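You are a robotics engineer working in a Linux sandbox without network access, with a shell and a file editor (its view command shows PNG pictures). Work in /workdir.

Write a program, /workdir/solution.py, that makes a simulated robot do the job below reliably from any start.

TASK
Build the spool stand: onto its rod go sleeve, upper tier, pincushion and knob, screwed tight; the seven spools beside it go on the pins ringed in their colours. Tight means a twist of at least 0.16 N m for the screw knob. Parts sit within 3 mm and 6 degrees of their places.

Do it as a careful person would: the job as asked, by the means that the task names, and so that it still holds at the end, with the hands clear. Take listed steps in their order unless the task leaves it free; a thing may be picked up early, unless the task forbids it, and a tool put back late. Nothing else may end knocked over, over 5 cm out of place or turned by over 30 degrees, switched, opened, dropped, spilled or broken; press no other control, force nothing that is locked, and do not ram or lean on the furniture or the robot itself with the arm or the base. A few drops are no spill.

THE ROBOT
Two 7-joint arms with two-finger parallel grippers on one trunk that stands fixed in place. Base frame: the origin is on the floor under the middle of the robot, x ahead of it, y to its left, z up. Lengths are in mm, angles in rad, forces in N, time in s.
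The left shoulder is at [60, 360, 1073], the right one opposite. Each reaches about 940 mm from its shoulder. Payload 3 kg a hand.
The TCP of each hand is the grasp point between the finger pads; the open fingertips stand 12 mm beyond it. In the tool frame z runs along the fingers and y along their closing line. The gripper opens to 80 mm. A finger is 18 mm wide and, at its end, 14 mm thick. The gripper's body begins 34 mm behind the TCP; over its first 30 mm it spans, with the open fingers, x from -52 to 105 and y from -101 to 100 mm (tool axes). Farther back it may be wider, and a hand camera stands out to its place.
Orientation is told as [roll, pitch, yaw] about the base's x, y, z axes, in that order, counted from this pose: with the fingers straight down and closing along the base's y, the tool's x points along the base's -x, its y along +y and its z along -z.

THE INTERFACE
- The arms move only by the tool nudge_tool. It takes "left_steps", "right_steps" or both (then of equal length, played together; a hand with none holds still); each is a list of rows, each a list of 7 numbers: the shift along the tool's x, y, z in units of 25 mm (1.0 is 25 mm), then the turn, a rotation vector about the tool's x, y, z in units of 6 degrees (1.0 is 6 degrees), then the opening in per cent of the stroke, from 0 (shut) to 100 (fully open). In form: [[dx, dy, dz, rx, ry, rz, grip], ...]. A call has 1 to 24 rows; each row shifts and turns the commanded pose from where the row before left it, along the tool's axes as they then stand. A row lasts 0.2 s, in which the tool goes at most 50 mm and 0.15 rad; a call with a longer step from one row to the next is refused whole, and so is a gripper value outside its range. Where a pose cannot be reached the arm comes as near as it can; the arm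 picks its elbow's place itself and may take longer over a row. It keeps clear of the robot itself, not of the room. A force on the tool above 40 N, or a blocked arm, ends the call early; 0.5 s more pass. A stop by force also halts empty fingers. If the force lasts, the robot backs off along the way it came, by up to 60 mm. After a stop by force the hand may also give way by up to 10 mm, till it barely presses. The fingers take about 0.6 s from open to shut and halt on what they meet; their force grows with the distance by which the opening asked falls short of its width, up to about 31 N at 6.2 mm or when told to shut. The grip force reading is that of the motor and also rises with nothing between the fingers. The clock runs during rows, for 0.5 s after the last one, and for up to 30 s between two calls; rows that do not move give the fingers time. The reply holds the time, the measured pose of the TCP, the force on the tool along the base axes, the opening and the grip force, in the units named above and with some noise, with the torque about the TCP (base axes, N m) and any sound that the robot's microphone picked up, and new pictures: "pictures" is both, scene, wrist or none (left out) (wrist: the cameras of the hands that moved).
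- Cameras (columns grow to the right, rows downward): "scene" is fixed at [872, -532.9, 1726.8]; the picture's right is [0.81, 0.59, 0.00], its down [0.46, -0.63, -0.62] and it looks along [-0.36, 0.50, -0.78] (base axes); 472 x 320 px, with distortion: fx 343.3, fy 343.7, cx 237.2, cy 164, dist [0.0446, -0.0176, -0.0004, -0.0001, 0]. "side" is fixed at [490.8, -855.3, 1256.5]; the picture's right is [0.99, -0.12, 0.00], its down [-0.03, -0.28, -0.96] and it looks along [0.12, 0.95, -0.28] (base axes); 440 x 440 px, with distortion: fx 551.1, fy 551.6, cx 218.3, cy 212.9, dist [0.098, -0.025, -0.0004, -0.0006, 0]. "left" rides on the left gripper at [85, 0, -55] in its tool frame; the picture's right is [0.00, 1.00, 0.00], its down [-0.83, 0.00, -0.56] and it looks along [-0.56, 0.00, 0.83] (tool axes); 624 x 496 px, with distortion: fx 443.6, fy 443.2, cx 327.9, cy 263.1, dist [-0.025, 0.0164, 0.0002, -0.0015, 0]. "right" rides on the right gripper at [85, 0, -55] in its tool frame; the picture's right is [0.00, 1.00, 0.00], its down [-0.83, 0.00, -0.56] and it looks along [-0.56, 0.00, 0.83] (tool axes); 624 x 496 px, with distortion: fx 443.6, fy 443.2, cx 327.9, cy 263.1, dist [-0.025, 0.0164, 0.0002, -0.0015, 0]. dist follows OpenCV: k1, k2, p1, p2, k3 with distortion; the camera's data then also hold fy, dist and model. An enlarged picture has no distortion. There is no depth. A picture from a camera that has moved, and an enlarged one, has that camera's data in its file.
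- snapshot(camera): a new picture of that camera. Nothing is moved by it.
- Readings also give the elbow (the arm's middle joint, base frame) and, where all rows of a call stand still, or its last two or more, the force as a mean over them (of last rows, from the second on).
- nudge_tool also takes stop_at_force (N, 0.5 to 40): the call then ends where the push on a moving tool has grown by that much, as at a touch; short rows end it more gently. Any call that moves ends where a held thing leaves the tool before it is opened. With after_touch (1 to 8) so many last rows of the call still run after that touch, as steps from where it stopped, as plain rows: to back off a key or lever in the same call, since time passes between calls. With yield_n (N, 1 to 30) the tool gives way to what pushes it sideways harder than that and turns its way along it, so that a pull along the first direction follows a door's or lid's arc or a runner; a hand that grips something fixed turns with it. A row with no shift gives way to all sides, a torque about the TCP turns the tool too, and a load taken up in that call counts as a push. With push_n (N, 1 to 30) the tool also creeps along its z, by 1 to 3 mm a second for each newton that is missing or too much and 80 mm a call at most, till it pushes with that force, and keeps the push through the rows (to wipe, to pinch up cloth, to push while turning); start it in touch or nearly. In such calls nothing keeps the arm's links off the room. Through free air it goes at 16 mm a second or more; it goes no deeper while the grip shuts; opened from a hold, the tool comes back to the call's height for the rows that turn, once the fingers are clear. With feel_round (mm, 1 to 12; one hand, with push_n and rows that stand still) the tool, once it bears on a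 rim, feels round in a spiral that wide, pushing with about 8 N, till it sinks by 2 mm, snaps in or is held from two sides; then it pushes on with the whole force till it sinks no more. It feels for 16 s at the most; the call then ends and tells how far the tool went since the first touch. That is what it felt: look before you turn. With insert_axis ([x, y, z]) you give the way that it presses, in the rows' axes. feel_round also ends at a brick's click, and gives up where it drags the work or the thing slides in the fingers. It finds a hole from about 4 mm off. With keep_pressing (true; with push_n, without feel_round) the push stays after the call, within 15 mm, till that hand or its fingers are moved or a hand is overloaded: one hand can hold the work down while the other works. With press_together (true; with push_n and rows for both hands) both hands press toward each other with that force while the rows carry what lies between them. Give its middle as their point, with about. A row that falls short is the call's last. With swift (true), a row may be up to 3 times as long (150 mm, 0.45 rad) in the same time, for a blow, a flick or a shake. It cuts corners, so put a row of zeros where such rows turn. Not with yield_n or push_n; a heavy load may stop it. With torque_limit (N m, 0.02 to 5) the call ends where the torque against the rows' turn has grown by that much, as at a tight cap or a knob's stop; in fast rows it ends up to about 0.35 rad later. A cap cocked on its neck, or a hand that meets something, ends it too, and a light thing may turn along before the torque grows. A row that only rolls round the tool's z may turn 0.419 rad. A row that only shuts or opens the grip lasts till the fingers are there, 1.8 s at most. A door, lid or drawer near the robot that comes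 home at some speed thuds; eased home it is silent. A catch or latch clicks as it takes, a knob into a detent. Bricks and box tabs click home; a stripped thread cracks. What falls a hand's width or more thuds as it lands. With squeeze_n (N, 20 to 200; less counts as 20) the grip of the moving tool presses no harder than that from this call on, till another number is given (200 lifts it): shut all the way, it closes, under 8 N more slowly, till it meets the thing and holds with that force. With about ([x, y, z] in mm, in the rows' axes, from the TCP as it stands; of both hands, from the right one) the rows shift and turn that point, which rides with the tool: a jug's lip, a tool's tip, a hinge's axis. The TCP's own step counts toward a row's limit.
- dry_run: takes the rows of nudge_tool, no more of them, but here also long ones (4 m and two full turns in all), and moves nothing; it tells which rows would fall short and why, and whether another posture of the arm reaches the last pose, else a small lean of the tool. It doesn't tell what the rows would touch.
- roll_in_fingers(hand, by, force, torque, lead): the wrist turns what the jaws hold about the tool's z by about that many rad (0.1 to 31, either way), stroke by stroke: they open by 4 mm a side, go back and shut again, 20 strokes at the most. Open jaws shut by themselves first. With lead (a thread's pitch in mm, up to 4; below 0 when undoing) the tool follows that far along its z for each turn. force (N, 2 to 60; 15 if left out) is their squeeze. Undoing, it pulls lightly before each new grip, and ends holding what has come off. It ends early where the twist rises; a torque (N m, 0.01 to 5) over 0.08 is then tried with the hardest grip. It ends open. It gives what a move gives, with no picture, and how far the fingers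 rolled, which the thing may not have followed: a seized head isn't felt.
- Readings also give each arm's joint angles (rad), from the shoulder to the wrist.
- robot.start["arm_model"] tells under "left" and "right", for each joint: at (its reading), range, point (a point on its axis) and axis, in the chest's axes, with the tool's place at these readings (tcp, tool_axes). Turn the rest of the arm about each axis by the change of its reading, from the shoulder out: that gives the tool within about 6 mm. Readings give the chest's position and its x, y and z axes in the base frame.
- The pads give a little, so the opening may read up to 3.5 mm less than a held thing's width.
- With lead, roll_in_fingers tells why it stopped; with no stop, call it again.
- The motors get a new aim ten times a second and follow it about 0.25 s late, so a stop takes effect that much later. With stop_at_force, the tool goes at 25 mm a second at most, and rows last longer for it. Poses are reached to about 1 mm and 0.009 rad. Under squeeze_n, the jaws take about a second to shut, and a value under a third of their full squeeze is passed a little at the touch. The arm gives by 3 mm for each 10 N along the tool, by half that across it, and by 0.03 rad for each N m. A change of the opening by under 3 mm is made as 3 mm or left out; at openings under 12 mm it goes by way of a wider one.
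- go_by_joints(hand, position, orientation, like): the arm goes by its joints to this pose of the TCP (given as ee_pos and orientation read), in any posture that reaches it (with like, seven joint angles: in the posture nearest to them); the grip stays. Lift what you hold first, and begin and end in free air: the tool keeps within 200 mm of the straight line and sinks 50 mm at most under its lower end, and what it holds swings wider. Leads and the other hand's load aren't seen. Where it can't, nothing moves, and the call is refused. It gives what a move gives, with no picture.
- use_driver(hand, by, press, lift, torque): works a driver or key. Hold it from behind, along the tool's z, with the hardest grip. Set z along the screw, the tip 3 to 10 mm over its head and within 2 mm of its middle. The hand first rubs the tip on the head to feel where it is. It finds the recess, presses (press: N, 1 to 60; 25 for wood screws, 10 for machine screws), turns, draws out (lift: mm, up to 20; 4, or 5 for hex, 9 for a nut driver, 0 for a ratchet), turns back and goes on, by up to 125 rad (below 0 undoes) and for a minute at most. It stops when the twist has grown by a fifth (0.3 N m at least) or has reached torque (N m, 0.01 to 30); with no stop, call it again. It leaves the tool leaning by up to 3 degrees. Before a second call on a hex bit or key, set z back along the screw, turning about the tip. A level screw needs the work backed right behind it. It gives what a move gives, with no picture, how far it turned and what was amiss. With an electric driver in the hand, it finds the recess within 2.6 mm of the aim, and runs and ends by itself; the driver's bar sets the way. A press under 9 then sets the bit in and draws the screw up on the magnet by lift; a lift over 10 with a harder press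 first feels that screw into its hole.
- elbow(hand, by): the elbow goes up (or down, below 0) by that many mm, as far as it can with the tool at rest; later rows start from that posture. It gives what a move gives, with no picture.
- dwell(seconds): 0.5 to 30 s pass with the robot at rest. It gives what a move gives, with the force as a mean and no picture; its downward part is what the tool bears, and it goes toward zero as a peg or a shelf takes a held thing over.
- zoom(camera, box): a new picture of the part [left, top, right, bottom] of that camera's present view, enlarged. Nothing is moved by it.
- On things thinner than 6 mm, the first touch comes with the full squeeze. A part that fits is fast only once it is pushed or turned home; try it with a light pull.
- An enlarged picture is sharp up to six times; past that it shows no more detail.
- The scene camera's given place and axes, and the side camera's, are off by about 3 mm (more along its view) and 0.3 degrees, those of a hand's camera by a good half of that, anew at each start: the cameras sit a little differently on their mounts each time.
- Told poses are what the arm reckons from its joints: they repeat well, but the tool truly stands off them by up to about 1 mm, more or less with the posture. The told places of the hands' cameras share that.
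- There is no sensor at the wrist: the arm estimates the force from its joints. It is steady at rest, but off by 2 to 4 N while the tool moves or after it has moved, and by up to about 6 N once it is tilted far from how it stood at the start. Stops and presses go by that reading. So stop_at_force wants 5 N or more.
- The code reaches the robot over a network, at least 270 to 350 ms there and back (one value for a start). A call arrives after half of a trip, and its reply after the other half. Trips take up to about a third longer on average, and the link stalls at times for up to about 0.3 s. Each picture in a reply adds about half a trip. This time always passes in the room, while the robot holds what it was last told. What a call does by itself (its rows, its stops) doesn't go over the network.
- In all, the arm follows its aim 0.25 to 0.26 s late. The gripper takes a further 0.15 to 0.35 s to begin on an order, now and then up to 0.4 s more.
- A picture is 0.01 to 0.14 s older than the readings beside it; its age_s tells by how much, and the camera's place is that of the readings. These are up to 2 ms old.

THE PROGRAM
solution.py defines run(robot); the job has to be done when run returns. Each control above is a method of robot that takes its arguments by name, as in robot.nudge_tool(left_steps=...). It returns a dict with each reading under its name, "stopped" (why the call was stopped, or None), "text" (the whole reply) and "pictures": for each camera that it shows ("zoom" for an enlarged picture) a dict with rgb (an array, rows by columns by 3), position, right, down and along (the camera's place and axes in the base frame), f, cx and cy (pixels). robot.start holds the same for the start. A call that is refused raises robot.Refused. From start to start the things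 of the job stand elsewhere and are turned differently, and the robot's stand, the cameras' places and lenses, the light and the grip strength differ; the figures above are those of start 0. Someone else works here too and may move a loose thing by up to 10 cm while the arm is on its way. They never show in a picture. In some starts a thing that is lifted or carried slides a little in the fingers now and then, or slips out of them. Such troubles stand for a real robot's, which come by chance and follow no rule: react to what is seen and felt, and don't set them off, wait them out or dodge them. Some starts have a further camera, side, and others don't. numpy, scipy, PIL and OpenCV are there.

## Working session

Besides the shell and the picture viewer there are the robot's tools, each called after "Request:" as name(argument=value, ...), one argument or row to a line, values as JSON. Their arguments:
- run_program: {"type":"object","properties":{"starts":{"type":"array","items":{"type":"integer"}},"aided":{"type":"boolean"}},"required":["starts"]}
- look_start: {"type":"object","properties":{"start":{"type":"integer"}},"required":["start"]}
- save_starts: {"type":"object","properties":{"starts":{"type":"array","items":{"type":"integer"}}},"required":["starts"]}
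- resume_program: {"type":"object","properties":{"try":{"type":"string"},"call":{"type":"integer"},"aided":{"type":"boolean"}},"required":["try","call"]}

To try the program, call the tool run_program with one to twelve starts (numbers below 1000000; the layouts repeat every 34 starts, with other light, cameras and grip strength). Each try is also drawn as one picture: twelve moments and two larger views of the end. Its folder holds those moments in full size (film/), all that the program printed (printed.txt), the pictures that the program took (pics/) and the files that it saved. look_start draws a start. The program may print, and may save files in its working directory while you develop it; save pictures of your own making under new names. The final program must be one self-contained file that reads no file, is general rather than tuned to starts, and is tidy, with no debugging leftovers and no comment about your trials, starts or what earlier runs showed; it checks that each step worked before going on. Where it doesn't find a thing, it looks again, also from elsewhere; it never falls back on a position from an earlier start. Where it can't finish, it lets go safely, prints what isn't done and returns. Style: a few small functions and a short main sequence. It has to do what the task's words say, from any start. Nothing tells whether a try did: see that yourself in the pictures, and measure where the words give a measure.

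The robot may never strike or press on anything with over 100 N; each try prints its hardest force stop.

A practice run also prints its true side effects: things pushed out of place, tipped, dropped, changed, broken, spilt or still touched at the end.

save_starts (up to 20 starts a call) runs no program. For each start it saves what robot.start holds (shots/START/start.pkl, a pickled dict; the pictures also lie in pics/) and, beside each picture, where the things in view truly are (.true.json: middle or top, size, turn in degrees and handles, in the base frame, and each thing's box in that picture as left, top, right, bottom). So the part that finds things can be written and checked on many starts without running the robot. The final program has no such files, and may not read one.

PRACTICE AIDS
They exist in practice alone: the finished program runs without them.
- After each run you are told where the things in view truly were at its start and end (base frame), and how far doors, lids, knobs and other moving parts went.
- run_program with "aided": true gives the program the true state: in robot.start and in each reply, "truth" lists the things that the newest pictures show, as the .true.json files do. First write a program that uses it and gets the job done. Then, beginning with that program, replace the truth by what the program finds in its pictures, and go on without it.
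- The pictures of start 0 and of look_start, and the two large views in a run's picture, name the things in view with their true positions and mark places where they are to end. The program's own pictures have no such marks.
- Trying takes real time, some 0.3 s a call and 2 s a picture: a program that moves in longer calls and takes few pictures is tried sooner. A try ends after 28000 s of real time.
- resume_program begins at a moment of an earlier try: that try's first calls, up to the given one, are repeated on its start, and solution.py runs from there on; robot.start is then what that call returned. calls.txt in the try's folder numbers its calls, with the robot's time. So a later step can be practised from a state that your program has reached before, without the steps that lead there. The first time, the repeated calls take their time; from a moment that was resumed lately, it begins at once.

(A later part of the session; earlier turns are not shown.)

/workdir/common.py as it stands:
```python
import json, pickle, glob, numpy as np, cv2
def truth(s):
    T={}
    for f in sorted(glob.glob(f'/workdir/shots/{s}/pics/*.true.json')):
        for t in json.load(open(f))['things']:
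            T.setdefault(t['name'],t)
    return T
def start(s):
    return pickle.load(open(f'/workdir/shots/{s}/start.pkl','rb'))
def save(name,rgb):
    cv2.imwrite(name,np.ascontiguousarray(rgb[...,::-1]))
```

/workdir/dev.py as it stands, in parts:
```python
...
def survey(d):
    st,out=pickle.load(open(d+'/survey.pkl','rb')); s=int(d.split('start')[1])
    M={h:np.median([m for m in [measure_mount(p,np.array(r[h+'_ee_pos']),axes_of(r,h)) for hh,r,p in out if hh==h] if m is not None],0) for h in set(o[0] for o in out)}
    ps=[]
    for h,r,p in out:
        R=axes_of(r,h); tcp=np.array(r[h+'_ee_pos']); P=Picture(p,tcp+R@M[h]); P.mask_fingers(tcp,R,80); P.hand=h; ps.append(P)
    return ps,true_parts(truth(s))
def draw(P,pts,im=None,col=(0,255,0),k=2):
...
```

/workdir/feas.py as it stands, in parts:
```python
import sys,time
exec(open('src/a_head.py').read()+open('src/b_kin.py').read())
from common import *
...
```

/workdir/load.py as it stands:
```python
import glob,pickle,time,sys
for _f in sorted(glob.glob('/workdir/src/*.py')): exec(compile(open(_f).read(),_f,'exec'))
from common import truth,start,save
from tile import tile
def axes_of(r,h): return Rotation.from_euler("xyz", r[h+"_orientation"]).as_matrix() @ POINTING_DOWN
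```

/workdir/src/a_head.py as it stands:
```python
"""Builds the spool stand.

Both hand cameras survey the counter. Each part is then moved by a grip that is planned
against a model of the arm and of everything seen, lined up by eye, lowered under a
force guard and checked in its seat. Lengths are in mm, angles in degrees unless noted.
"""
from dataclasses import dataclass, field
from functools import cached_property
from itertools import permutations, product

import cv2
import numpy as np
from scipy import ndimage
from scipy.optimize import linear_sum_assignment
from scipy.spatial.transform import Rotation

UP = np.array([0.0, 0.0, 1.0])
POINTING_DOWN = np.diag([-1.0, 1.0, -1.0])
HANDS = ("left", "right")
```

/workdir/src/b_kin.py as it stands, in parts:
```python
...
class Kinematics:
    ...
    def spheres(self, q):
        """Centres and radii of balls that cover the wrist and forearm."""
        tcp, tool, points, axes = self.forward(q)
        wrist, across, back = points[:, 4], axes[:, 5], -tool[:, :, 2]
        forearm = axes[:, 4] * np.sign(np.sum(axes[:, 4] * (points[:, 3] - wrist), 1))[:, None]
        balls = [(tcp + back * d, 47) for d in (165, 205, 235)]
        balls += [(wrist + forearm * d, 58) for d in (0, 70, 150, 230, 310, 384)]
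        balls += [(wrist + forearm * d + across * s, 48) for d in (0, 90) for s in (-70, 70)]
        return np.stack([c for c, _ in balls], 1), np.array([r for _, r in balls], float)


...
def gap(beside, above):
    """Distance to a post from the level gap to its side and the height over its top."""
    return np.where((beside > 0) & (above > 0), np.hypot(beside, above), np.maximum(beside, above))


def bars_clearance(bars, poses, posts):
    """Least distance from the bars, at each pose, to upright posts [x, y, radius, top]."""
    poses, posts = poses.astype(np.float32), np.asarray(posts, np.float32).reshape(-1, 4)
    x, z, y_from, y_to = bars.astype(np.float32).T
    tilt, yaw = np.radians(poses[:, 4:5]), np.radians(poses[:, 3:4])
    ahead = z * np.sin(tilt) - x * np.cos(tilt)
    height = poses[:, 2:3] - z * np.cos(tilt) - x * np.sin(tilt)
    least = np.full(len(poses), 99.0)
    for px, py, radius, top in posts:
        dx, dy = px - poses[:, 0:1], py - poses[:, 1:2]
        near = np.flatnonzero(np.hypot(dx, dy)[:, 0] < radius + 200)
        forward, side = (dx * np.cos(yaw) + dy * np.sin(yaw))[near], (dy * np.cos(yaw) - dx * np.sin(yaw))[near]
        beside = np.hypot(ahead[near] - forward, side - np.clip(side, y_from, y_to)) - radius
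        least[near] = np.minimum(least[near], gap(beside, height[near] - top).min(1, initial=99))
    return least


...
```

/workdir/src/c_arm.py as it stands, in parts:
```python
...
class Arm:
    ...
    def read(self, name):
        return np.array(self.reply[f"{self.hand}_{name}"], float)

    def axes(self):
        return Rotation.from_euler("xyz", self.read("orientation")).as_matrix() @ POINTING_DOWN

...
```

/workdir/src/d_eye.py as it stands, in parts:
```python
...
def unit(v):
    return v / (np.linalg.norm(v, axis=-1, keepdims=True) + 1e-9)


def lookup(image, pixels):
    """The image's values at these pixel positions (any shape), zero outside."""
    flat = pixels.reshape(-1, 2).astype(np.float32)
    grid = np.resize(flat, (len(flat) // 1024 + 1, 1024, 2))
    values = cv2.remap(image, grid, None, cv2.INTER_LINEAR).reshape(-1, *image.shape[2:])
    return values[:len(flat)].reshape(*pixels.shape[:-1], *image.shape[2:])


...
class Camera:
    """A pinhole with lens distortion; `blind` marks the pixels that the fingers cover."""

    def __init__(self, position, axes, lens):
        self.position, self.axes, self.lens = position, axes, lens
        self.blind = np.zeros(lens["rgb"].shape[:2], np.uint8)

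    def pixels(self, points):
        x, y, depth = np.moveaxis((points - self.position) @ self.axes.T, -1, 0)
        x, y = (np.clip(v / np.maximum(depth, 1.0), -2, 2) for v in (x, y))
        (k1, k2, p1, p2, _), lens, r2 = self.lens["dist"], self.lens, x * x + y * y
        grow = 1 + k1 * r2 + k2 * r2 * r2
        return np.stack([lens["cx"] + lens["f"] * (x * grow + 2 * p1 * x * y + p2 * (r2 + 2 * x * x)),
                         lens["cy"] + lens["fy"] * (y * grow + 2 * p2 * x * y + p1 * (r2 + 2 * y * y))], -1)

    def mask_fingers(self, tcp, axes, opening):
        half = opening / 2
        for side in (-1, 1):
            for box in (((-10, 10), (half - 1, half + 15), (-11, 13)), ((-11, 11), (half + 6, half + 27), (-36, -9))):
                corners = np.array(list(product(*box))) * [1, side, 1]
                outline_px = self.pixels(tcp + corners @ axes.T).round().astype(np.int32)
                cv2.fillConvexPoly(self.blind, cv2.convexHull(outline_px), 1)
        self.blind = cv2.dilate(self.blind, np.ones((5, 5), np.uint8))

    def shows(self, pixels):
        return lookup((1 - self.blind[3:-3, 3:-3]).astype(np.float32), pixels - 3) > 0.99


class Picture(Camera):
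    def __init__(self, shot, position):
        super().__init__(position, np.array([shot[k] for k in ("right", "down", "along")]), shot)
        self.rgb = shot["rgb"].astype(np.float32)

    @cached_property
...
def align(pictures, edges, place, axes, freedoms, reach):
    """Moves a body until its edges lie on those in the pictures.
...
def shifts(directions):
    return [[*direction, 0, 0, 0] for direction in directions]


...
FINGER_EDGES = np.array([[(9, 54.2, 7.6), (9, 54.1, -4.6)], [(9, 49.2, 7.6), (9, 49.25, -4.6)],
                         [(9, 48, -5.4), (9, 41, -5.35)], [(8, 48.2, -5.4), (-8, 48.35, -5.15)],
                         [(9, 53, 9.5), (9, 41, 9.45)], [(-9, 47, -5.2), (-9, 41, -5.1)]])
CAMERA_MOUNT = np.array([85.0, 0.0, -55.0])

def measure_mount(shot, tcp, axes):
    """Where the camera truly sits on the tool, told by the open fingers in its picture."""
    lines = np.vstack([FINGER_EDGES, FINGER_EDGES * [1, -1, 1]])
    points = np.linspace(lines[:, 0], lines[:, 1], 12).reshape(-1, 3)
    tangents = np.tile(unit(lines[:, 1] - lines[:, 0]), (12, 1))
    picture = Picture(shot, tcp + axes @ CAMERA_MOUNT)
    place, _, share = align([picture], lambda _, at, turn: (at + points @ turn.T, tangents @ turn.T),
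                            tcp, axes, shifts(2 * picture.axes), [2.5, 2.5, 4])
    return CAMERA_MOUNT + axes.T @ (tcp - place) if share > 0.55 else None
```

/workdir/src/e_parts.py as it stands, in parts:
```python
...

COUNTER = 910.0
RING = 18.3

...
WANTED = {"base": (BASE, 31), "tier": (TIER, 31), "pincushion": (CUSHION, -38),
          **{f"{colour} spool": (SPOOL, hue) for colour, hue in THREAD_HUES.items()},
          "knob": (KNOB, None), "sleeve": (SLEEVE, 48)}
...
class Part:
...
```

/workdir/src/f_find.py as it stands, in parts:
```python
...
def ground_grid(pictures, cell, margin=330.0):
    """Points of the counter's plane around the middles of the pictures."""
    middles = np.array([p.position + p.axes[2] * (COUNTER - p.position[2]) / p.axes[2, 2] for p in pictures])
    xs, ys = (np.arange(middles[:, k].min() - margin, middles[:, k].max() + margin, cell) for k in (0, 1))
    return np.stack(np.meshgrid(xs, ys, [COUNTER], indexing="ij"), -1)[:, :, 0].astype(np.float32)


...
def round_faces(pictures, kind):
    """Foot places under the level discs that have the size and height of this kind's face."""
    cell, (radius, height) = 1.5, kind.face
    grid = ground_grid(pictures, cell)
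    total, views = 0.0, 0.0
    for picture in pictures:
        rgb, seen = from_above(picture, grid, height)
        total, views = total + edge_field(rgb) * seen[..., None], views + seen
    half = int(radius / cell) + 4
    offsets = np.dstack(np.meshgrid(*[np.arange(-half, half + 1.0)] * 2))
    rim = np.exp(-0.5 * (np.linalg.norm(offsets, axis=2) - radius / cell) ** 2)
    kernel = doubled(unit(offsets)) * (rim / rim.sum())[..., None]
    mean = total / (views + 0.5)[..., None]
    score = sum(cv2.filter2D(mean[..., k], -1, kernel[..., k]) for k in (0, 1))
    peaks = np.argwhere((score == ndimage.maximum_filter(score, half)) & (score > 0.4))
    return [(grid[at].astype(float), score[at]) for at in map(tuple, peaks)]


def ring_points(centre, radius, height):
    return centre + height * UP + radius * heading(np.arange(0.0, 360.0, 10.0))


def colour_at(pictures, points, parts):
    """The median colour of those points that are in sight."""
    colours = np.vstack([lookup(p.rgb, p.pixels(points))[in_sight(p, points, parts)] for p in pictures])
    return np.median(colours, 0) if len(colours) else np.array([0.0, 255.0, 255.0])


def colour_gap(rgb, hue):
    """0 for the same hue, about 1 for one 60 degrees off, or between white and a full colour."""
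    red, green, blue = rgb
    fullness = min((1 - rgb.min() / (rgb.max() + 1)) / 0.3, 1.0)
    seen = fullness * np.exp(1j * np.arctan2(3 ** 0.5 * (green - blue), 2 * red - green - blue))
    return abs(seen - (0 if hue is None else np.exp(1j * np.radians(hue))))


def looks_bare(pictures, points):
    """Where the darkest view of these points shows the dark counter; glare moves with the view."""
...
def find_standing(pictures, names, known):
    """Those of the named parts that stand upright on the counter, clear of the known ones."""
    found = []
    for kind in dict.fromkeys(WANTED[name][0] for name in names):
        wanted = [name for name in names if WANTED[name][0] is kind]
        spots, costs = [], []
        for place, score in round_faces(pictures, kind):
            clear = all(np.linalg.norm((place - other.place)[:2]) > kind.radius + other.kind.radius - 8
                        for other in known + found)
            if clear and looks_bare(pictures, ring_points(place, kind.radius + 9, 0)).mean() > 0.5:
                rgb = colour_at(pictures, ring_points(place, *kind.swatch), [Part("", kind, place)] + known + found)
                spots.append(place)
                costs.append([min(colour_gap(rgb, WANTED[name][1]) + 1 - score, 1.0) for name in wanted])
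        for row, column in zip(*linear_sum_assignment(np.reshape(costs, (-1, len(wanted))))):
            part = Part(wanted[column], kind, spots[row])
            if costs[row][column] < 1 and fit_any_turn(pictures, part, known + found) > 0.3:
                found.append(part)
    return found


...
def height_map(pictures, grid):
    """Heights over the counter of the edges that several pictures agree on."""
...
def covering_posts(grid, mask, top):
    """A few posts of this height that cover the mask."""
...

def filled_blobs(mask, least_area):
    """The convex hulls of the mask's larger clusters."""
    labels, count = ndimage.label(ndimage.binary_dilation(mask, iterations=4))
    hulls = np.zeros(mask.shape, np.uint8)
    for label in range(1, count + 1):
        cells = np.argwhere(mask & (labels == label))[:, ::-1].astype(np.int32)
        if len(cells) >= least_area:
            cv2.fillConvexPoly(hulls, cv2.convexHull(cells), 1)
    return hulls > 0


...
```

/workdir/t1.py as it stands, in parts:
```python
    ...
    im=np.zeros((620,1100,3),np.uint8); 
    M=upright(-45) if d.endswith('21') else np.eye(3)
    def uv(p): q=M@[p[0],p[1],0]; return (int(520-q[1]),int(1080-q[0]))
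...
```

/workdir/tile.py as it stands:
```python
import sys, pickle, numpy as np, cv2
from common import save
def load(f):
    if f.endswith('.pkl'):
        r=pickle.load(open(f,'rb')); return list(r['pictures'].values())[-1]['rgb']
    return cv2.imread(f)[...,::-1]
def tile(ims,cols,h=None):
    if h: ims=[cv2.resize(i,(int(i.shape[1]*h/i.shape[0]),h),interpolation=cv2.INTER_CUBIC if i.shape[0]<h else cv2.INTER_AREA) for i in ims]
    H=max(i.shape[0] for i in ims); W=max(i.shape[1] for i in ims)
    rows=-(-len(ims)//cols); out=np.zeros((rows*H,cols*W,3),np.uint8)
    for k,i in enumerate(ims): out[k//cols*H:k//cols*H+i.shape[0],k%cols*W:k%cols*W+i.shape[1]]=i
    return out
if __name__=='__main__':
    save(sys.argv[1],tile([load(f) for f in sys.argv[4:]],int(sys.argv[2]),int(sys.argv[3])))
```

Request:
run_program(
  starts=[36,55,43,58,64,65],
)

```text
start 36: the program ran to its end; ended at 55 s after 21 calls; force stops 0; side effects: none; picture: runs/011_start36/film.png
truly, at the start (base frame, mm): spool stand base middle [642.0, -71.0, 996.0], turned 83.0 degrees; brass sleeve middle [868.0, -73.0, 937.0], turned 48.0 degrees; upper tier middle [610.0, -246.0, 940.0], turned -90.0 degrees; pincushion middle [690.0, -439.0, 921.0], turned -148.0 degrees; red cotton spool middle [633.0, 185.0, 932.0], turned -161.0 degrees; blue cotton spool middle [714.0, 49.0, 932.0], turned 58.0 degrees; yellow cotton spool middle [657.0, 314.0, 932.0], turned 65.0 degrees; white cotton spool middle [828.0, 5.0, 932.0], turned -88.0 degrees; green cotton spool middle [650.0, 253.0, 932.0], turned 155.0 degrees; orange cotton spool middle [694.0, 107.0, 932.0], turned -174.0 degrees; purple cotton spool middle [834.0, 134.0, 932.0], turned -142.0 degrees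; screw knob middle [794.0, -235.0, 919.0], turned 40.0 degrees; tester contact middle [860.0, -266.0, 943.0], slid to -0.0 (shut 0.0, open 22.0); bobbin winder crank middle [825.0, 280.0, 961.0], turned to 0.0 degrees (shut 0.0, open 360.0); thread reel middle [870.0, -380.0, 936.0], turned -90.0 degrees; vacuum pump knob middle [920.0, 30.0, 1103.0], slid to -0.0 (shut 0.0, open 42.0)
truly, at the end (base frame, mm): spool stand base middle [642.0, -71.0, 996.0], turned 83.0 degrees; brass sleeve middle [868.0, -73.0, 937.0], turned 48.0 degrees; upper tier middle [610.0, -246.0, 940.0], turned -90.0 degrees; pincushion middle [690.0, -439.0, 921.0], turned -148.0 degrees; red cotton spool middle [633.0, 185.0, 932.0], turned -161.0 degrees; blue cotton spool middle [714.0, 49.0, 932.0], turned 58.0 degrees; yellow cotton spool middle [657.0, 314.0, 932.0], turned 65.0 degrees; white cotton spool middle [828.0, 5.0, 932.0], turned -88.0 degrees; green cotton spool middle [650.0, 253.0, 932.0], turned 155.0 degrees; orange cotton spool middle [694.0, 107.0, 932.0], turned -174.0 degrees; purple cotton spool middle [834.0, 134.0, 932.0], turned -142.0 degrees; screw knob middle [794.0, -235.0, 919.0], turned 40.0 degrees
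truly, parts that move: tester contact slides from 0 (shut) to 22 (open) mm: -0 at the start, -0 to -0 on the way, -0 at the end; bobbin winder crank turns from 0 (shut) to 360 (open) degrees: 0 at the start, 0 to 0 on the way, 0 at the end; vacuum pump knob slides from 0 (shut) to 42 (open) mm: -0 at the start, -0 to -0 on the way, -0 at the end; winder bobbin cup turns from 0 (shut) to 360 (open) degrees: 0 at the start, 0 to 0 on the way, 0 at the end; vacuum treat jar lid turns from 0 (shut) to 100 (open) degrees: -0 at the start, -0 to -0 on the way, -0 at the end; vacuum release button slides from 0 (shut) to 3 (open) mm: -0 at the start, -0 to -0 on the way, -0 at the end

start 55: the program ran to its end; ended at 57 s after 22 calls; force stops 0; side effects: none; picture: runs/011_start55/film.png
truly, at the start (base frame, mm): spool stand base middle [504.0, 408.0, 996.0], turned 125.0 degrees; brass sleeve middle [409.0, 476.0, 937.0], turned 25.0 degrees; upper tier middle [640.0, 313.0, 940.0], turned -48.0 degrees; pincushion middle [698.0, 170.0, 921.0], turned 5.0 degrees; red cotton spool middle [383.0, 513.0, 932.0], turned 144.0 degrees; blue cotton spool middle [575.0, 593.0, 932.0], turned 53.0 degrees; yellow cotton spool middle [304.0, 528.0, 932.0], turned -64.0 degrees; white cotton spool middle [512.0, 578.0, 932.0], turned 57.0 degrees; green cotton spool middle [252.0, 691.0, 932.0], turned -55.0 degrees; orange cotton spool middle [339.0, 468.0, 932.0], turned 83.0 degrees; purple cotton spool middle [407.0, 611.0, 932.0], turned -67.0 degrees; screw knob middle [714.0, 395.0, 919.0], turned -21.0 degrees; vacuum pump knob middle [629.0, 672.0, 1103.0], slid to -0.0 (shut 0.0, open 42.0); vacuum treat jar lid middle [628.0, 671.0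, 1035.0], turned to -0.0 degrees (shut 0.0, open 100.0); vacuum release button middle [656.0, 645.0, 1035.0], slid to -0.0 (shut 0.0, open 3.0); bobbin winder crank middle [385.0, 781.0, 961.0], turned to 0.0 degrees (shut 0.0, open 360.0)
truly, at the end (base frame, mm): spool stand base middle [504.0, 408.0, 996.0], turned 125.0 degrees; brass sleeve middle [409.0, 476.0, 937.0], turned 25.0 degrees; upper tier middle [640.0, 313.0, 940.0], turned -48.0 degrees; pincushion middle [698.0, 170.0, 921.0], turned 5.0 degrees; red cotton spool middle [383.0, 513.0, 932.0], turned 144.0 degrees; blue cotton spool middle [575.0, 593.0, 932.0], turned 53.0 degrees; yellow cotton spool middle [304.0, 528.0, 932.0], turned -64.0 degrees; white cotton spool middle [512.0, 578.0, 932.0], turned 57.0 degrees; green cotton spool middle [252.0, 691.0, 932.0], turned -55.0 degrees; orange cotton spool middle [339.0, 468.0, 932.0], turned 83.0 degrees; purple cotton spool middle [407.0, 611.0, 932.0], turned -67.0 degrees; screw knob middle [714.0, 395.0, 919.0], turned -21.0 degrees; vacuum pump knob middle [629.0, 672.0, 1103.0], slid to -0.0 (shut 0.0, open 42.0); vacuum treat jar lid middle [628.0, 671.0, 1035.0], turned to -0.0 degrees (shut 0.0, open 100.0)
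truly, parts that move: vacuum pump knob slides from 0 (shut) to 42 (open) mm: -0 at the start, -0 to -0 on the way, -0 at the end; vacuum treat jar lid turns from 0 (shut) to 100 (open) degrees: -0 at the start, -0 to -0 on the way, -0 at the end; vacuum release button slides from 0 (shut) to 3 (open) mm: -0 at the start, -0 to -0 on the way, -0 at the end; bobbin winder crank turns from 0 (shut) to 360 (open) degrees: 0 at the start, 0 to 0 on the way, 0 at the end; winder bobbin cup turns from 0 (shut) to 360 (open) degrees: 0 at the start, 0 to 0 on the way, 0 at the end; tester contact slides from 0 (shut) to 22 (open) mm: -0 at the start, -0 to -0 on the way, -0 at the end

start 43: the program ran to its end; ended at 55 s after 21 calls; force stops 0; side effects: none; picture: runs/011_start43/film.png
truly, at the start (base frame, mm): spool stand base middle [803.0, -116.0, 996.0], turned -160.0 degrees; brass sleeve middle [632.0, -423.0, 937.0], turned -48.0 degrees; upper tier middle [791.0, -308.0, 940.0], turned 91.0 degrees; pincushion middle [639.0, -233.0, 921.0], turned 91.0 degrees; red cotton spool middle [642.0, -8.0, 932.0], turned 89.0 degrees; blue cotton spool middle [711.0, 6.0, 932.0], turned -179.0 degrees; yellow cotton spool middle [639.0, 175.0, 932.0], turned 163.0 degrees; white cotton spool middle [830.0, 60.0, 932.0], turned 177.0 degrees; green cotton spool middle [677.0, 106.0, 932.0], turned -132.0 degrees; orange cotton spool middle [632.0, -68.0, 932.0], turned 2.0 degrees; purple cotton spool middle [740.0, 86.0, 932.0], turned 169.0 degrees; screw knob middle [669.0, -349.0, 919.0], turned 44.0 degrees; bobbin winder crank middle [875.0, 230.0, 961.0], turned to 0.0 degrees (shut 0.0, open 360.0); vacuum pump knob middle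 [970.0, -20.0, 1103.0], slid to -0.0 (shut 0.0, open 42.0); winder bobbin cup middle [945.0, 195.0, 958.0], turned to 0.0 degrees (shut 0.0, open 360.0); vacuum treat jar lid middle [968.0, -20.0, 1035.0], turned to -0.0 degrees (shut 0.0, open 100.0)
truly, at the end (base frame, mm): spool stand base middle [803.0, -116.0, 996.0], turned -160.0 degrees; brass sleeve middle [632.0, -423.0, 937.0], turned -48.0 degrees; upper tier middle [791.0, -308.0, 940.0], turned 91.0 degrees; pincushion middle [639.0, -233.0, 921.0], turned 91.0 degrees; red cotton spool middle [642.0, -8.0, 932.0], turned 89.0 degrees; blue cotton spool middle [711.0, 6.0, 932.0], turned -179.0 degrees; yellow cotton spool middle [639.0, 175.0, 932.0], turned 163.0 degrees; white cotton spool middle [830.0, 60.0, 932.0], turned 177.0 degrees; green cotton spool middle [677.0, 106.0, 932.0], turned -132.0 degrees; orange cotton spool middle [632.0, -68.0, 932.0], turned 2.0 degrees; purple cotton spool middle [740.0, 86.0, 932.0], turned 169.0 degrees; screw knob middle [669.0, -349.0, 919.0], turned 44.0 degrees
truly, parts that move: bobbin winder crank turns from 0 (shut) to 360 (open) degrees: 0 at the start, 0 to 0 on the way, 0 at the end; vacuum pump knob slides from 0 (shut) to 42 (open) mm: -0 at the start, -0 to -0 on the way, -0 at the end; winder bobbin cup turns from 0 (shut) to 360 (open) degrees: 0 at the start, 0 to 0 on the way, 0 at the end; vacuum treat jar lid turns from 0 (shut) to 100 (open) degrees: -0 at the start, -0 to -0 on the way, -0 at the end; tester contact slides from 0 (shut) to 22 (open) mm: -0 at the start, -0 to -0 on the way, -0 at the end; vacuum release button slides from 0 (shut) to 3 (open) mm: -0 at the start, -0 to -0 on the way, -0 at the end

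start 58: the program ran to its end; ended at 56 s after 21 calls; force stops 0; side effects: none; picture: runs/011_start58/film.png
truly, at the start (base frame, mm): spool stand base middle [764.0, 14.0, 996.0], turned 96.0 degrees; brass sleeve middle [583.0, -115.0, 937.0], turned -143.0 degrees; upper tier middle [726.0, -184.0, 940.0], turned -114.0 degrees; pincushion middle [642.0, -58.0, 921.0], turned 97.0 degrees; red cotton spool middle [589.0, 197.0, 932.0], turned -60.0 degrees; blue cotton spool middle [625.0, 24.0, 932.0], turned -12.0 degrees; yellow cotton spool middle [665.0, 361.0, 932.0], turned -34.0 degrees; white cotton spool middle [775.0, 255.0, 932.0], turned 117.0 degrees; green cotton spool middle [705.0, 210.0, 932.0], turned -138.0 degrees; orange cotton spool middle [566.0, 28.0, 932.0], turned -179.0 degrees; purple cotton spool middle [719.0, 129.0, 932.0], turned -65.0 degrees; screw knob middle [602.0, -294.0, 919.0], turned 70.0 degrees; tester contact middle [860.0, -216.0, 943.0], slid to -0.0 (shut 0.0, open 22.0); bobbin winder crank middle [825.0, 330.0, 961.0], turned to 0.0 degrees (shut 0.0, open 360.0); thread reel middle [870.0, -330.0, 936.0], turned -90.0 degrees; cell tester middle [880.0, -180.0, 926.0], turned -90.0 degrees
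truly, at the end (base frame, mm): spool stand base middle [764.0, 14.0, 996.0], turned 96.0 degrees; brass sleeve middle [583.0, -115.0, 937.0], turned -143.0 degrees; upper tier middle [726.0, -184.0, 940.0], turned -114.0 degrees; pincushion middle [642.0, -58.0, 921.0], turned 97.0 degrees; red cotton spool middle [589.0, 197.0, 932.0], turned -60.0 degrees; blue cotton spool middle [625.0, 24.0, 932.0], turned -12.0 degrees; yellow cotton spool middle [665.0, 361.0, 932.0], turned -34.0 degrees; white cotton spool middle [775.0, 255.0, 932.0], turned 117.0 degrees; green cotton spool middle [705.0, 210.0, 932.0], turned -138.0 degrees; orange cotton spool middle [566.0, 28.0, 932.0], turned -179.0 degrees; purple cotton spool middle [719.0, 129.0, 932.0], turned -65.0 degrees; screw knob middle [602.0, -294.0, 919.0], turned 70.0 degrees
truly, parts that move: tester contact slides from 0 (shut) to 22 (open) mm: -0 at the start, -0 to -0 on the way, -0 at the end; bobbin winder crank turns from 0 (shut) to 360 (open) degrees: 0 at the start, 0 to 0 on the way, 0 at the end; winder bobbin cup turns from 0 (shut) to 360 (open) degrees: 0 at the start, 0 to 0 on the way, 0 at the end; vacuum pump knob slides from 0 (shut) to 42 (open) mm: -0 at the start, -0 to -0 on the way, -0 at the end; vacuum treat jar lid turns from 0 (shut) to 100 (open) degrees: -0 at the start, -0 to -0 on the way, -0 at the end; vacuum release button slides from 0 (shut) to 3 (open) mm: -0 at the start, -0 to -0 on the way, -0 at the end

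start 64: the program ran to its end; ended at 52 s after 21 calls; force stops 0; side effects: none; picture: runs/011_start64/film.png
truly, at the start (base frame, mm): spool stand base middle [763.0, -215.0, 996.0], turned -11.0 degrees; brass sleeve middle [676.0, -383.0, 937.0], turned 126.0 degrees; upper tier middle [791.0, -401.0, 940.0], turned 82.0 degrees; pincushion middle [670.0, -483.0, 921.0], turned -67.0 degrees; red cotton spool middle [617.0, 31.0, 932.0], turned -108.0 degrees; blue cotton spool middle [798.0, -89.0, 932.0], turned 24.0 degrees; yellow cotton spool middle [605.0, 203.0, 932.0], turned 162.0 degrees; white cotton spool middle [862.0, -96.0, 932.0], turned -1.0 degrees; green cotton spool middle [709.0, 174.0, 932.0], turned 56.0 degrees; orange cotton spool middle [732.0, -97.0, 932.0], turned -36.0 degrees; purple cotton spool middle [778.0, -2.0, 932.0], turned -132.0 degrees; screw knob middle [636.0, -222.0, 919.0], turned 3.0 degrees; bobbin winder crank middle [875.0, 180.0, 961.0], turned to 0.0 degrees (shut 0.0, open 360.0)
truly, at the end (base frame, mm): spool stand base middle [763.0, -215.0, 996.0], turned -11.0 degrees; brass sleeve middle [676.0, -383.0, 937.0], turned 126.0 degrees; upper tier middle [791.0, -401.0, 940.0], turned 82.0 degrees; pincushion middle [670.0, -483.0, 921.0], turned -67.0 degrees; red cotton spool middle [617.0, 31.0, 932.0], turned -108.0 degrees; blue cotton spool middle [798.0, -89.0, 932.0], turned 24.0 degrees; yellow cotton spool middle [605.0, 203.0, 932.0], turned 162.0 degrees; white cotton spool middle [862.0, -96.0, 932.0], turned -1.0 degrees; green cotton spool middle [709.0, 174.0, 932.0], turned 56.0 degrees; orange cotton spool middle [732.0, -97.0, 932.0], turned -36.0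 degrees; purple cotton spool middle [778.0, -2.0, 932.0], turned -132.0 degrees; screw knob middle [636.0, -222.0, 919.0], turned 3.0 degrees
truly, parts that move: bobbin winder crank turns from 0 (shut) to 360 (open) degrees: 0 at the start, 0 to 0 on the way, 0 at the end; winder bobbin cup turns from 0 (shut) to 360 (open) degrees: 0 at the start, 0 to 0 on the way, 0 at the end; vacuum pump knob slides from 0 (shut) to 42 (open) mm: -0 at the start, -0 to -0 on the way, -0 at the end; vacuum treat jar lid turns from 0 (shut) to 100 (open) degrees: -0 at the start, -0 to -0 on the way, -0 at the end; vacuum release button slides from 0 (shut) to 3 (open) mm: -0 at the start, -0 to -0 on the way, -0 at the end

start 65: the program ran to its end; ended at 54 s after 21 calls; force stops 0; side effects: none; picture: runs/011_start65/film.png
truly, at the start (base frame, mm): spool stand base middle [792.0, -85.0, 996.0], turned 160.0 degrees; brass sleeve middle [698.0, -416.0, 937.0], turned 6.0 degrees; upper tier middle [746.0, -259.0, 940.0], turned -96.0 degrees; pincushion middle [630.0, -282.0, 921.0], turned 140.0 degrees; red cotton spool middle [636.0, 161.0, 932.0], turned -4.0 degrees; blue cotton spool middle [768.0, 66.0, 932.0], turned 86.0 degrees; yellow cotton spool middle [743.0, 266.0, 932.0], turned -141.0 degrees; white cotton spool middle [789.0, 134.0, 932.0], turned -24.0 degrees; green cotton spool middle [846.0, 203.0, 932.0], turned -13.0 degrees; orange cotton spool middle [622.0, -110.0, 932.0], turned -76.0 degrees; purple cotton spool middle [637.0, -1.0, 932.0], turned -126.0 degrees; screw knob middle [786.0, -359.0, 919.0], turned -46.0 degrees
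truly, at the end (base frame, mm): spool stand base middle [792.0, -85.0, 996.0], turned 160.0 degrees; brass sleeve middle [698.0, -416.0, 937.0], turned 6.0 degrees; upper tier middle [746.0, -259.0, 940.0], turned -96.0 degrees; pincushion middle [630.0, -282.0, 921.0], turned 140.0 degrees; red cotton spool middle [636.0, 161.0, 932.0], turned -4.0 degrees; blue cotton spool middle [768.0, 66.0, 932.0], turned 86.0 degrees; yellow cotton spool middle [743.0, 266.0, 932.0], turned -141.0 degrees; white cotton spool middle [789.0, 134.0, 932.0], turned -24.0 degrees; green cotton spool middle [846.0, 203.0, 932.0], turned -13.0 degrees; orange cotton spool middle [622.0, -110.0, 932.0], turned -76.0 degrees; purple cotton spool middle [637.0, -1.0, 932.0], turned -126.0 degrees; screw knob middle [786.0, -359.0, 919.0], turned -46.0 degrees
truly, parts that move: bobbin winder crank turns from 0 (shut) to 360 (open) degrees: 0 at the start, 0 to 0 on the way, 0 at the end; vacuum pump knob slides from 0 (shut) to 42 (open) mm: -0 at the start, -0 to -0 on the way, -0 at the end; vacuum treat jar lid turns from 0 (shut) to 100 (open) degrees: -0 at the start, -0 to -0 on the way, -0 at the end; winder bobbin cup turns from 0 (shut) to 360 (open) degrees: 0 at the start, 0 to 0 on the way, 0 at the end; vacuum release button slides from 0 (shut) to 3 (open) mm: -0 at the start, -0 to -0 on the way, -0 at the end; tester contact slides from 0 (shut) to 22 (open) mm: -0 at the start, -0 to -0 on the way, -0 at the end
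```

```bash
cd /workdir; sed -i "s/return ps,true_parts(truth(s))/return ps,true_parts(truth(s%34))/" dev.py; sed -i "s/d.endswith('21')/d[-2:] in('21','55')/" t1.py; time python t1.py runs/011_*
```

```text
start36 set() err 2.9 [] 174 7.2 6.5
start43 set() err 511.2 [] 144 7.2 6.4
start55 set() err 2.3 [] 171 7.8 8.0
start58 set() err 1.4 [] 129 7.0 6.6
start64 set() err 1.7 [] 147 7.4 6.9
start65 set() err 0.8 [] 156 7.0 6.1
real	1m29.590s
user	1m44.262s
sys	0m4.669s
```

View /workdir/v/a.png

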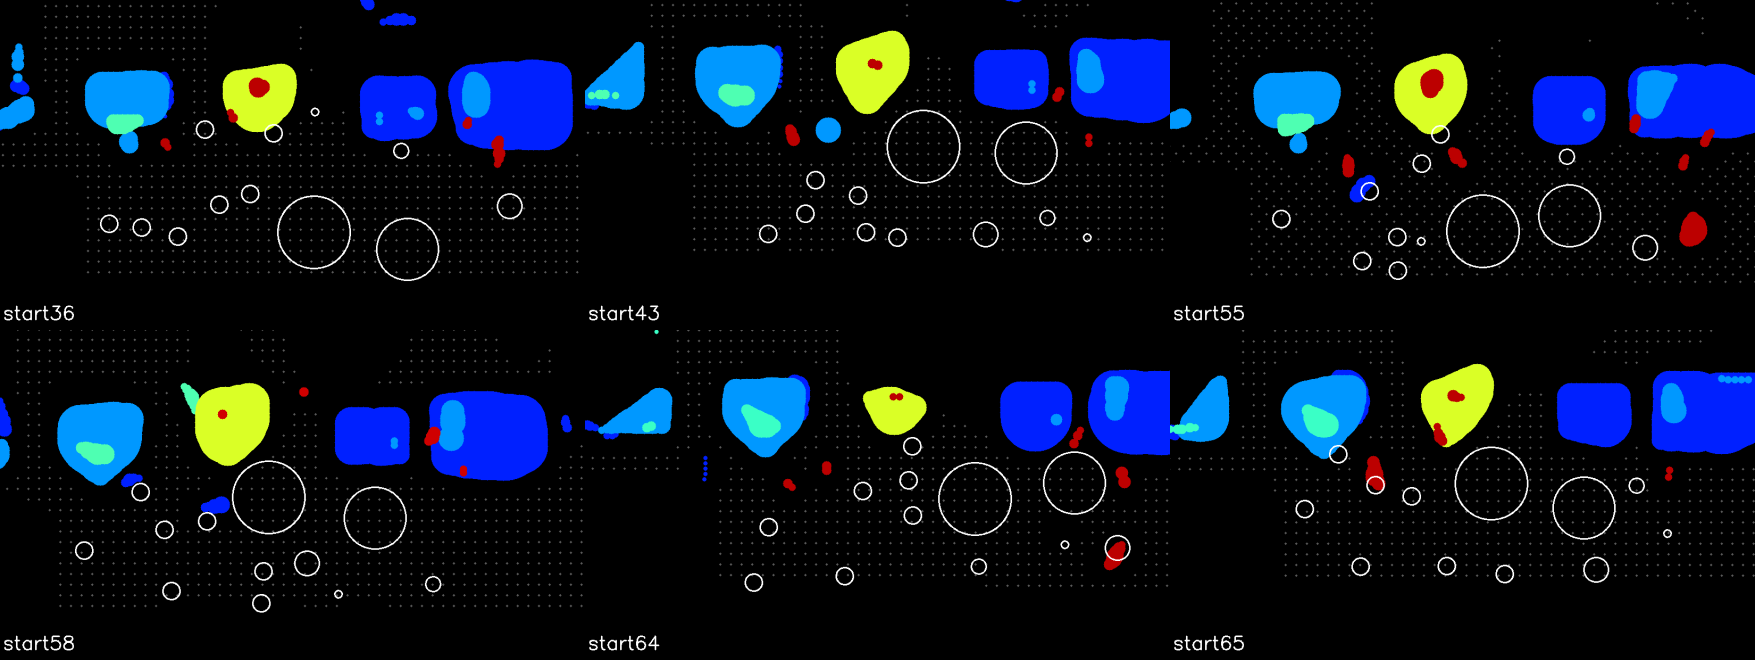

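```bash
cd /workdir; cat > t2.py <<'E'
exec(open('dev.py').read())
ps,tr=survey('runs/011_start43')
for place,score in round_faces(ps,SPOOL):
    rgb=colour_at(ps,ring_points(place,*SPOOL.swatch),[Part('',SPOOL,place)])
    print(place.round(),round(score,2),looks_bare(ps,ring_points(place,25,0)).mean().round(2),rgb.round(),min((round(colour_gap(rgb,h),2),n) for n,h in THREAD_HUES.items()),sum(P.shows(P.pixels(place+45*UP)) for P in ps))
E
python t2.py
```

```text
Traceback (most recent call last):
  File "/workdir/t2.py", line 5, in <module>
    print(place.round(),round(score,2),looks_bare(ps,ring_points(place,25,0)).mean().round(2),rgb.round(),min((round(colour_gap(rgb,h),2),n) for n,h in THREAD_HUES.items()),sum(P.shows(P.pixels(place+45*UP)) for P in ps))
                                                                                                                                                                             ~~~^^^^^^^^^^^^^^^^^^^^^^^^^^^^^^^^^^^^^^^^^^^^
  File "/workdir/t2.py", line 5, in <genexpr>
    print(place.round(),round(score,2),looks_bare(ps,ring_points(place,25,0)).mean().round(2),rgb.round(),min((round(colour_gap(rgb,h),2),n) for n,h in THREAD_HUES.items()),sum(P.shows(P.pixels(place+45*UP)) for P in ps))
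                                                                                                                                                                                 ~~~~~~~^^^^^^^^^^^^^^^^^^^^^^^
  File "/workdir/src/d_eye.py", line 55, in shows
    return lookup((1 - self.blind[3:-3, 3:-3]).astype(np.float32), pixels - 3) > 0.99
           ~~~~~~^^^^^^^^^^^^^^^^^^^^^^^^^^^^^^^^^^^^^^^^^^^^^^^^^^^^^^^^^^^^^
  File "/workdir/src/d_eye.py", line 14, in lookup
    return values[:len(flat)].reshape(*pixels.shape[:-1], *image.shape[2:])
           ~~~~~~~~~~~~~~~~~~~~~~~~~~^^^^^^^^^^^^^^^^^^^^^^^^^^^^^^^^^^^^^^
TypeError: reshape() takes exactly 1 argument (0 given)
```

```bash
cd /workdir; python - <<'E'
s=open('src/d_eye.py').read()
s=s.replace("reshape(*pixels.shape[:-1], *image.shape[2:])","reshape(pixels.shape[:-1] + image.shape[2:])")
s=s.replace('''    """A pinhole with lens distortion; `blind` marks the pixels that the fingers cover."""''','''    """A pinhole with lens distortion; `usable` is 0 at the border and on the fingers."""''')
s=s.replace('''        self.blind = np.zeros(lens["rgb"].shape[:2], np.uint8)
''','''        self.usable = np.pad(np.ones(np.array(lens["rgb"].shape[:2]) - 6, np.float32), 3)
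''')
s=s.replace('''cv2.fillConvexPoly(self.blind, cv2.convexHull(outline_px), 1)
        self.blind = cv2.dilate(self.blind, np.ones((5, 5), np.uint8))''','''cv2.fillConvexPoly(self.usable, cv2.convexHull(outline_px), 0)
        self.usable = cv2.erode(self.usable, np.ones((5, 5)))''')
s=s.replace("lookup((1 - self.blind[3:-3, 3:-3]).astype(np.float32), pixels - 3) > 0.99","lookup(self.usable, pixels) > 0.99")
open('src/d_eye.py','w').write(s)
E
python t2.py
```

```text
[633. -68. 910.] 0.82 0.97 [148.  78.  45.] (np.float64(0.11), 'orange') 4
[640. 176. 910.] 0.82 1.0 [181. 136.  49.] (np.float64(0.2), 'yellow') 3
[643.  -8. 910.] 0.83 1.0 [132.  48.  41.] (np.float64(0.05), 'red') 4
[678. 106. 910.] 0.86 1.0 [63. 95. 59.] (np.float64(0.29), 'green') 4
[712.   7. 910.] 0.87 0.97 [55. 62. 93.] (np.float64(0.18), 'blue') 5
[741.  86. 910.] 0.87 0.94 [80. 51. 80.] (np.float64(0.5), 'purple') 4
[753. -95. 910.] 0.44 0.44 [178. 121.  77.] (np.float64(0.01), 'orange') 4
[831.  61. 910.] 0.83 0.94 [161. 140. 126.] (np.float64(0.25), 'orange') 5
[ 925. -433.  910.] 0.78 0.31 [49. 62. 87.] (np.float64(0.02), 'blue') 4
[954. 197. 910.] 0.44 0.36 [195. 171. 149.] (np.float64(0.2), 'orange') 5
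[ 970. -433.  910.] 0.75 0.19 [124.  70.  51.] (np.float64(0.19), 'orange') 2
[1213. -269.  910.] 0.48 0.81 [100.  90.  91.] (np.float32(0.35), 'white') 2
```

```bash
cd /workdir; cat > t2.py <<'E'
exec(open('dev.py').read())
rows=[]
for d in sorted(glob.glob('runs/01[01]_*')):
    ps,tr=survey(d); w=[p for p in tr if p.name.startswith('white')][0]
    for h in HANDS:
        pp=[P for P in ps if P.hand==h]
        if not pp: continue
        c=colour_at(pp,ring_points(w.place,*SPOOL.swatch),tr)
        if c[0]==0: continue
        px=np.vstack([P.rgb[::3,::3][P.usable[::3,::3]>0] for P in pp]); dark=px[(px.mean(1)<110)]
        pad=np.vstack([P.rgb[410:440,90:115].reshape(-1,3) for P in pp]+[P.rgb[410:440,535:560].reshape(-1,3) for P in pp])
        f=lambda v:[np.log(v[0]/v[1]),np.log(v[2]/v[1])]
        rows.append([*f(c),*f(dark.mean(0)),*f(pad.mean(0)),*f(px.mean(0))])
r=np.array(rows); print('white',r[:,:2].mean(0).round(3),r[:,:2].std(0).round(3),np.abs(r[:,:2]).max(0).round(2))
for k,n in enumerate(('dark','pad','all')): e=r[:,:2]-r[:,2+2*k:4+2*k]; print(n,r[:,2+2*k:4+2*k].mean(0).round(3),e.std(0).round(3),np.abs(e-e.mean(0)).max(0).round(2))
E
python t2.py
```

```text
white [ 0.03  -0.034] [0.045 0.041] [0.19 0.11]
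dark [-0.001  0.043] [0.022 0.024] [0.05 0.06]
pad [-0.01   0.008] [0.02  0.028] [0.05 0.06]
all [ 0.043 -0.038] [0.022 0.023] [0.06 0.06]
```

```bash
cd /workdir; python - <<'E'
s=open('src/d_eye.py').read()
s=s.replace('''    def __init__(self, shot, position):
        super().__init__(position, np.array([shot[k] for k in ("right", "down", "along")]), shot)
        self.rgb = shot["rgb"].astype(np.float32)
''','''    def __init__(self, shot, position, tint=1.0):
        super().__init__(position, np.array([shot[k] for k in ("right", "down", "along")]), shot)
        self.rgb = (shot["rgb"] / tint).astype(np.float32)
''')
a=s.index('def measure_mount')
s=s[:a]+'''class HandCamera:
    """Learns its true place on the tool and its colour cast from the open fingers in view."""

    def __init__(self):
        self.mounts, self.greys = [], []

    def learn(self, shot, tcp, axes):
        lines = np.vstack([FINGER_EDGES, FINGER_EDGES * [1, -1, 1]])
        points = np.linspace(lines[:, 0], lines[:, 1], 12).reshape(-1, 3)
        tangents = np.tile(unit(lines[:, 1] - lines[:, 0]), (12, 1))
        picture = Picture(shot, tcp + axes @ CAMERA_MOUNT)
        place, _, share = align([picture], lambda _, at, turn: (at + points @ turn.T, tangents @ turn.T),
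                                tcp, axes, shifts(2 * picture.axes), [2.5, 2.5, 4])
        if share > 0.55:
            pads = np.array(list(product([9], [-47, -45, -43, 43, 45, 47], range(-3, 7))))
            self.mounts.append(CAMERA_MOUNT + axes.T @ (tcp - place))
            self.greys.append(lookup(picture.rgb, picture.pixels(place + pads @ axes.T)).mean(0))

    def picture(self, shot, tcp, axes, opening):
        if opening > 79 and len(self.mounts) < 12:
            self.learn(shot, tcp, axes)
        grey = np.mean(self.greys or [np.ones(3)], 0)
        picture = Picture(shot, tcp + axes @ np.median(self.mounts or [CAMERA_MOUNT], 0), grey / grey.mean())
        picture.mask_fingers(tcp, axes, opening)
        return picture
'''
open('src/d_eye.py','w').write(s)
s=open('src/f_find.py').read()
a=s.index('def filled_blobs')
s=s[:a]+'''def clutter_posts(grid, heights, bare):
    """Posts over the raised patches, level by level; a small high one has to stand on a lower."""
    posts, below = [], ndimage.binary_dilation(~bare, iterations=2)
    for low, high in ((20, 40), (40, 70), (70, 110), (110, 150), (150, 240)):
        patches = ndimage.binary_closing((heights >= low) & (heights < high), iterations=2)
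        labels, count = ndimage.label(ndimage.binary_dilation(patches, iterations=2))
        hulls = np.zeros(heights.shape, np.uint8)
        for label in range(1, count + 1):
            patch = patches & (labels == label)
            large = patch.sum() > 250 and low < 150
            if large or (patch.sum() > 12 and below[patch].mean() > 0.7):
                top = high if low == 150 else np.percentile(heights[patch], 95) + 5
                posts += covering_posts(grid, ndimage.binary_fill_holes(patch), COUNTER + top)
                cv2.fillConvexPoly(hulls, cv2.convexHull(np.argwhere(patch)[:, ::-1].astype(np.int32)), 1)
        below = ndimage.binary_dilation(hulls, iterations=6)
    return np.reshape(posts, (-1, 4))


def map_counter(pictures, parts):
    """Posts that cover the clutter, and spots [x, y, free radius] of the bare counter."""
    cell = 2.5
    grid = ground_grid(pictures, cell)
    heights, bare = height_map(pictures, grid), looks_bare(pictures, grid)
    for part in parts:
        near = np.linalg.norm(grid[..., :2] - part.place[:2], axis=2) < part.kind.radius + 10
        heights[near & (heights < part.kind.height + 25)] = 0
        bare |= near
    labels, _ = ndimage.label(ndimage.binary_opening(bare, iterations=3))
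    counter = ndimage.binary_closing(labels == np.argmax(np.bincount(labels[labels > 0])), iterations=3)
    posts = clutter_posts(grid, heights, bare)
    spots = np.dstack([grid[..., :2], ndimage.distance_transform_edt(counter) * cell])[::8, ::8].reshape(-1, 3)
    spots[:, 2] = np.minimum(spots[:, 2], room_among(spots, posts))
    return posts, spots[spots[:, 2] > 30].astype(float)
'''
s=s.replace("(score > 0.4))","(score > 0.4))").replace("min(colour_gap(rgb, WANTED[name][1]) + 1 - score, 1.0)","min(colour_gap(rgb, WANTED[name][1]) + 2 * (0.9 - score), 1.2)").replace("costs[row][column] < 1 and","costs[row][column] < 1.2 and")
open('src/f_find.py','w').write(s)
s=open('src/b_kin.py').read()
a=s.index('def bars_clearance')
s=s[:a]+'''def room_among(points, posts):
    """Level distance from each point to the nearest of the posts [x, y, radius, top]."""
    return (np.linalg.norm(points[:, None, :2] - posts[:, :2], axis=2) - posts[:, 2]).min(1, initial=999)


def bars_clearance(bars, poses, posts, enough=15.0):
    """Least distance from the bars, at each pose, to the posts, up to `enough`."""
    poses, posts = poses.astype(np.float32), posts.astype(np.float32)
    x, z, y_from, y_to = bars.astype(np.float32).T
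    tilt, yaw = np.radians(poses[:, 4:5]), np.radians(poses[:, 3:4])
    ahead = z * np.sin(tilt) - x * np.cos(tilt)
    height = poses[:, 2:3] - z * np.cos(tilt) - x * np.sin(tilt)
    dx, dy = posts[:, 0] - poses[:, 0:1], posts[:, 1] - poses[:, 1:2]
    forward, side = dx * np.cos(yaw) + dy * np.sin(yaw), dy * np.cos(yaw) - dx * np.sin(yaw)
    slack = posts[:, 2] + enough
    at, post = np.nonzero((np.abs(side) < y_to.max() + slack) & (posts[:, 3] > height.min(1, keepdims=True) - enough)
                          & (forward > ahead.min(1, keepdims=True) - slack)
                          & (forward < ahead.max(1, keepdims=True) + slack))
    least = np.full(len(poses), enough)
    for first in range(0, len(at), 2000):
        i, j = at[first:first + 2000], post[first:first + 2000]
        aside = side[i, j][:, None]
        beside = np.hypot(ahead[i] - forward[i, j][:, None], aside - np.clip(aside, y_from, y_to)) - posts[j, 2:3]
        np.minimum.at(least, i, gap(beside, height[i] - posts[j, 3:4]).min(1))
    return least


def balls_clearance(centres, radii, posts):
    """Least distance from each set of balls to the posts and the counter."""
    posts = posts[posts[:, 3] > (centres[..., 2] - radii).min() - 15]
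    beside = np.linalg.norm(centres[:, :, None, :2] - posts[:, :2], axis=3) - posts[:, 2]
    gaps = gap(beside, centres[:, :, None, 2] - posts[:, 3]).min(2, initial=999)
    return (np.minimum(gaps, centres[..., 2] - COUNTER) - radii).min(1)
'''
s=s.replace('''        balls += [(wrist + forearm * d + across * s, 48) for d in (0, 90) for s in (-70, 70)]''','''        balls += [(wrist + forearm * d + across * s, 52) for d in (0, 80, 160) for s in (-20, 75)]''')
open('src/b_kin.py','w').write(s)
s=open('src/e_parts.py').read().replace("COUNTER = 910.0\n",""); open('src/e_parts.py','w').write(s)
s=open('src/a_head.py').read()+'COUNTER = 910.0\n'; open('src/a_head.py','w').write(s)
s=open('dev.py').read()
a=s.index("    M={h:np.median"); b=s.index("    return ps,true_parts")
s=s[:a]+'''    C={h:HandCamera() for h in HANDS}; ps=[]
    for h,r,p in out:
        P=C[h].picture(p,np.array(r[h+'_ee_pos']),axes_of(r,h),r[h+'_opening']); P.hand=h; ps.append(P)
'''+s[b:]
open('dev.py','w').write(s)
E
sed -i "s#    pickle.dump((found,posts,spots).*#    pickle.dump((posts,spots),open(d+'/scene.pkl','wb'))#" t1.py; time python t1.py runs/011_* runs/010_start{0,20,16}
```

```text
start36 set() err 2.9 [] 204 7.2 7.1
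start43 set() err 2.2 [] 170 7.1 6.6
start55 set() err 2.3 [] 226 7.9 8.1
start58 set() err 1.4 [] 166 6.7 6.3
start64 set() err 1.8 [] 162 7.6 7.0
start65 set() err 0.8 [] 167 7.0 6.5
_start0 set() err 1.3 [] 132 5.1 4.5
start20 set() err 2.1 [] 117 5.7 5.1
start16 set() err 1.8 [] 99 5.5 4.8
real	2m4.184s
user	2m23.127s
sys	0m5.460s
```

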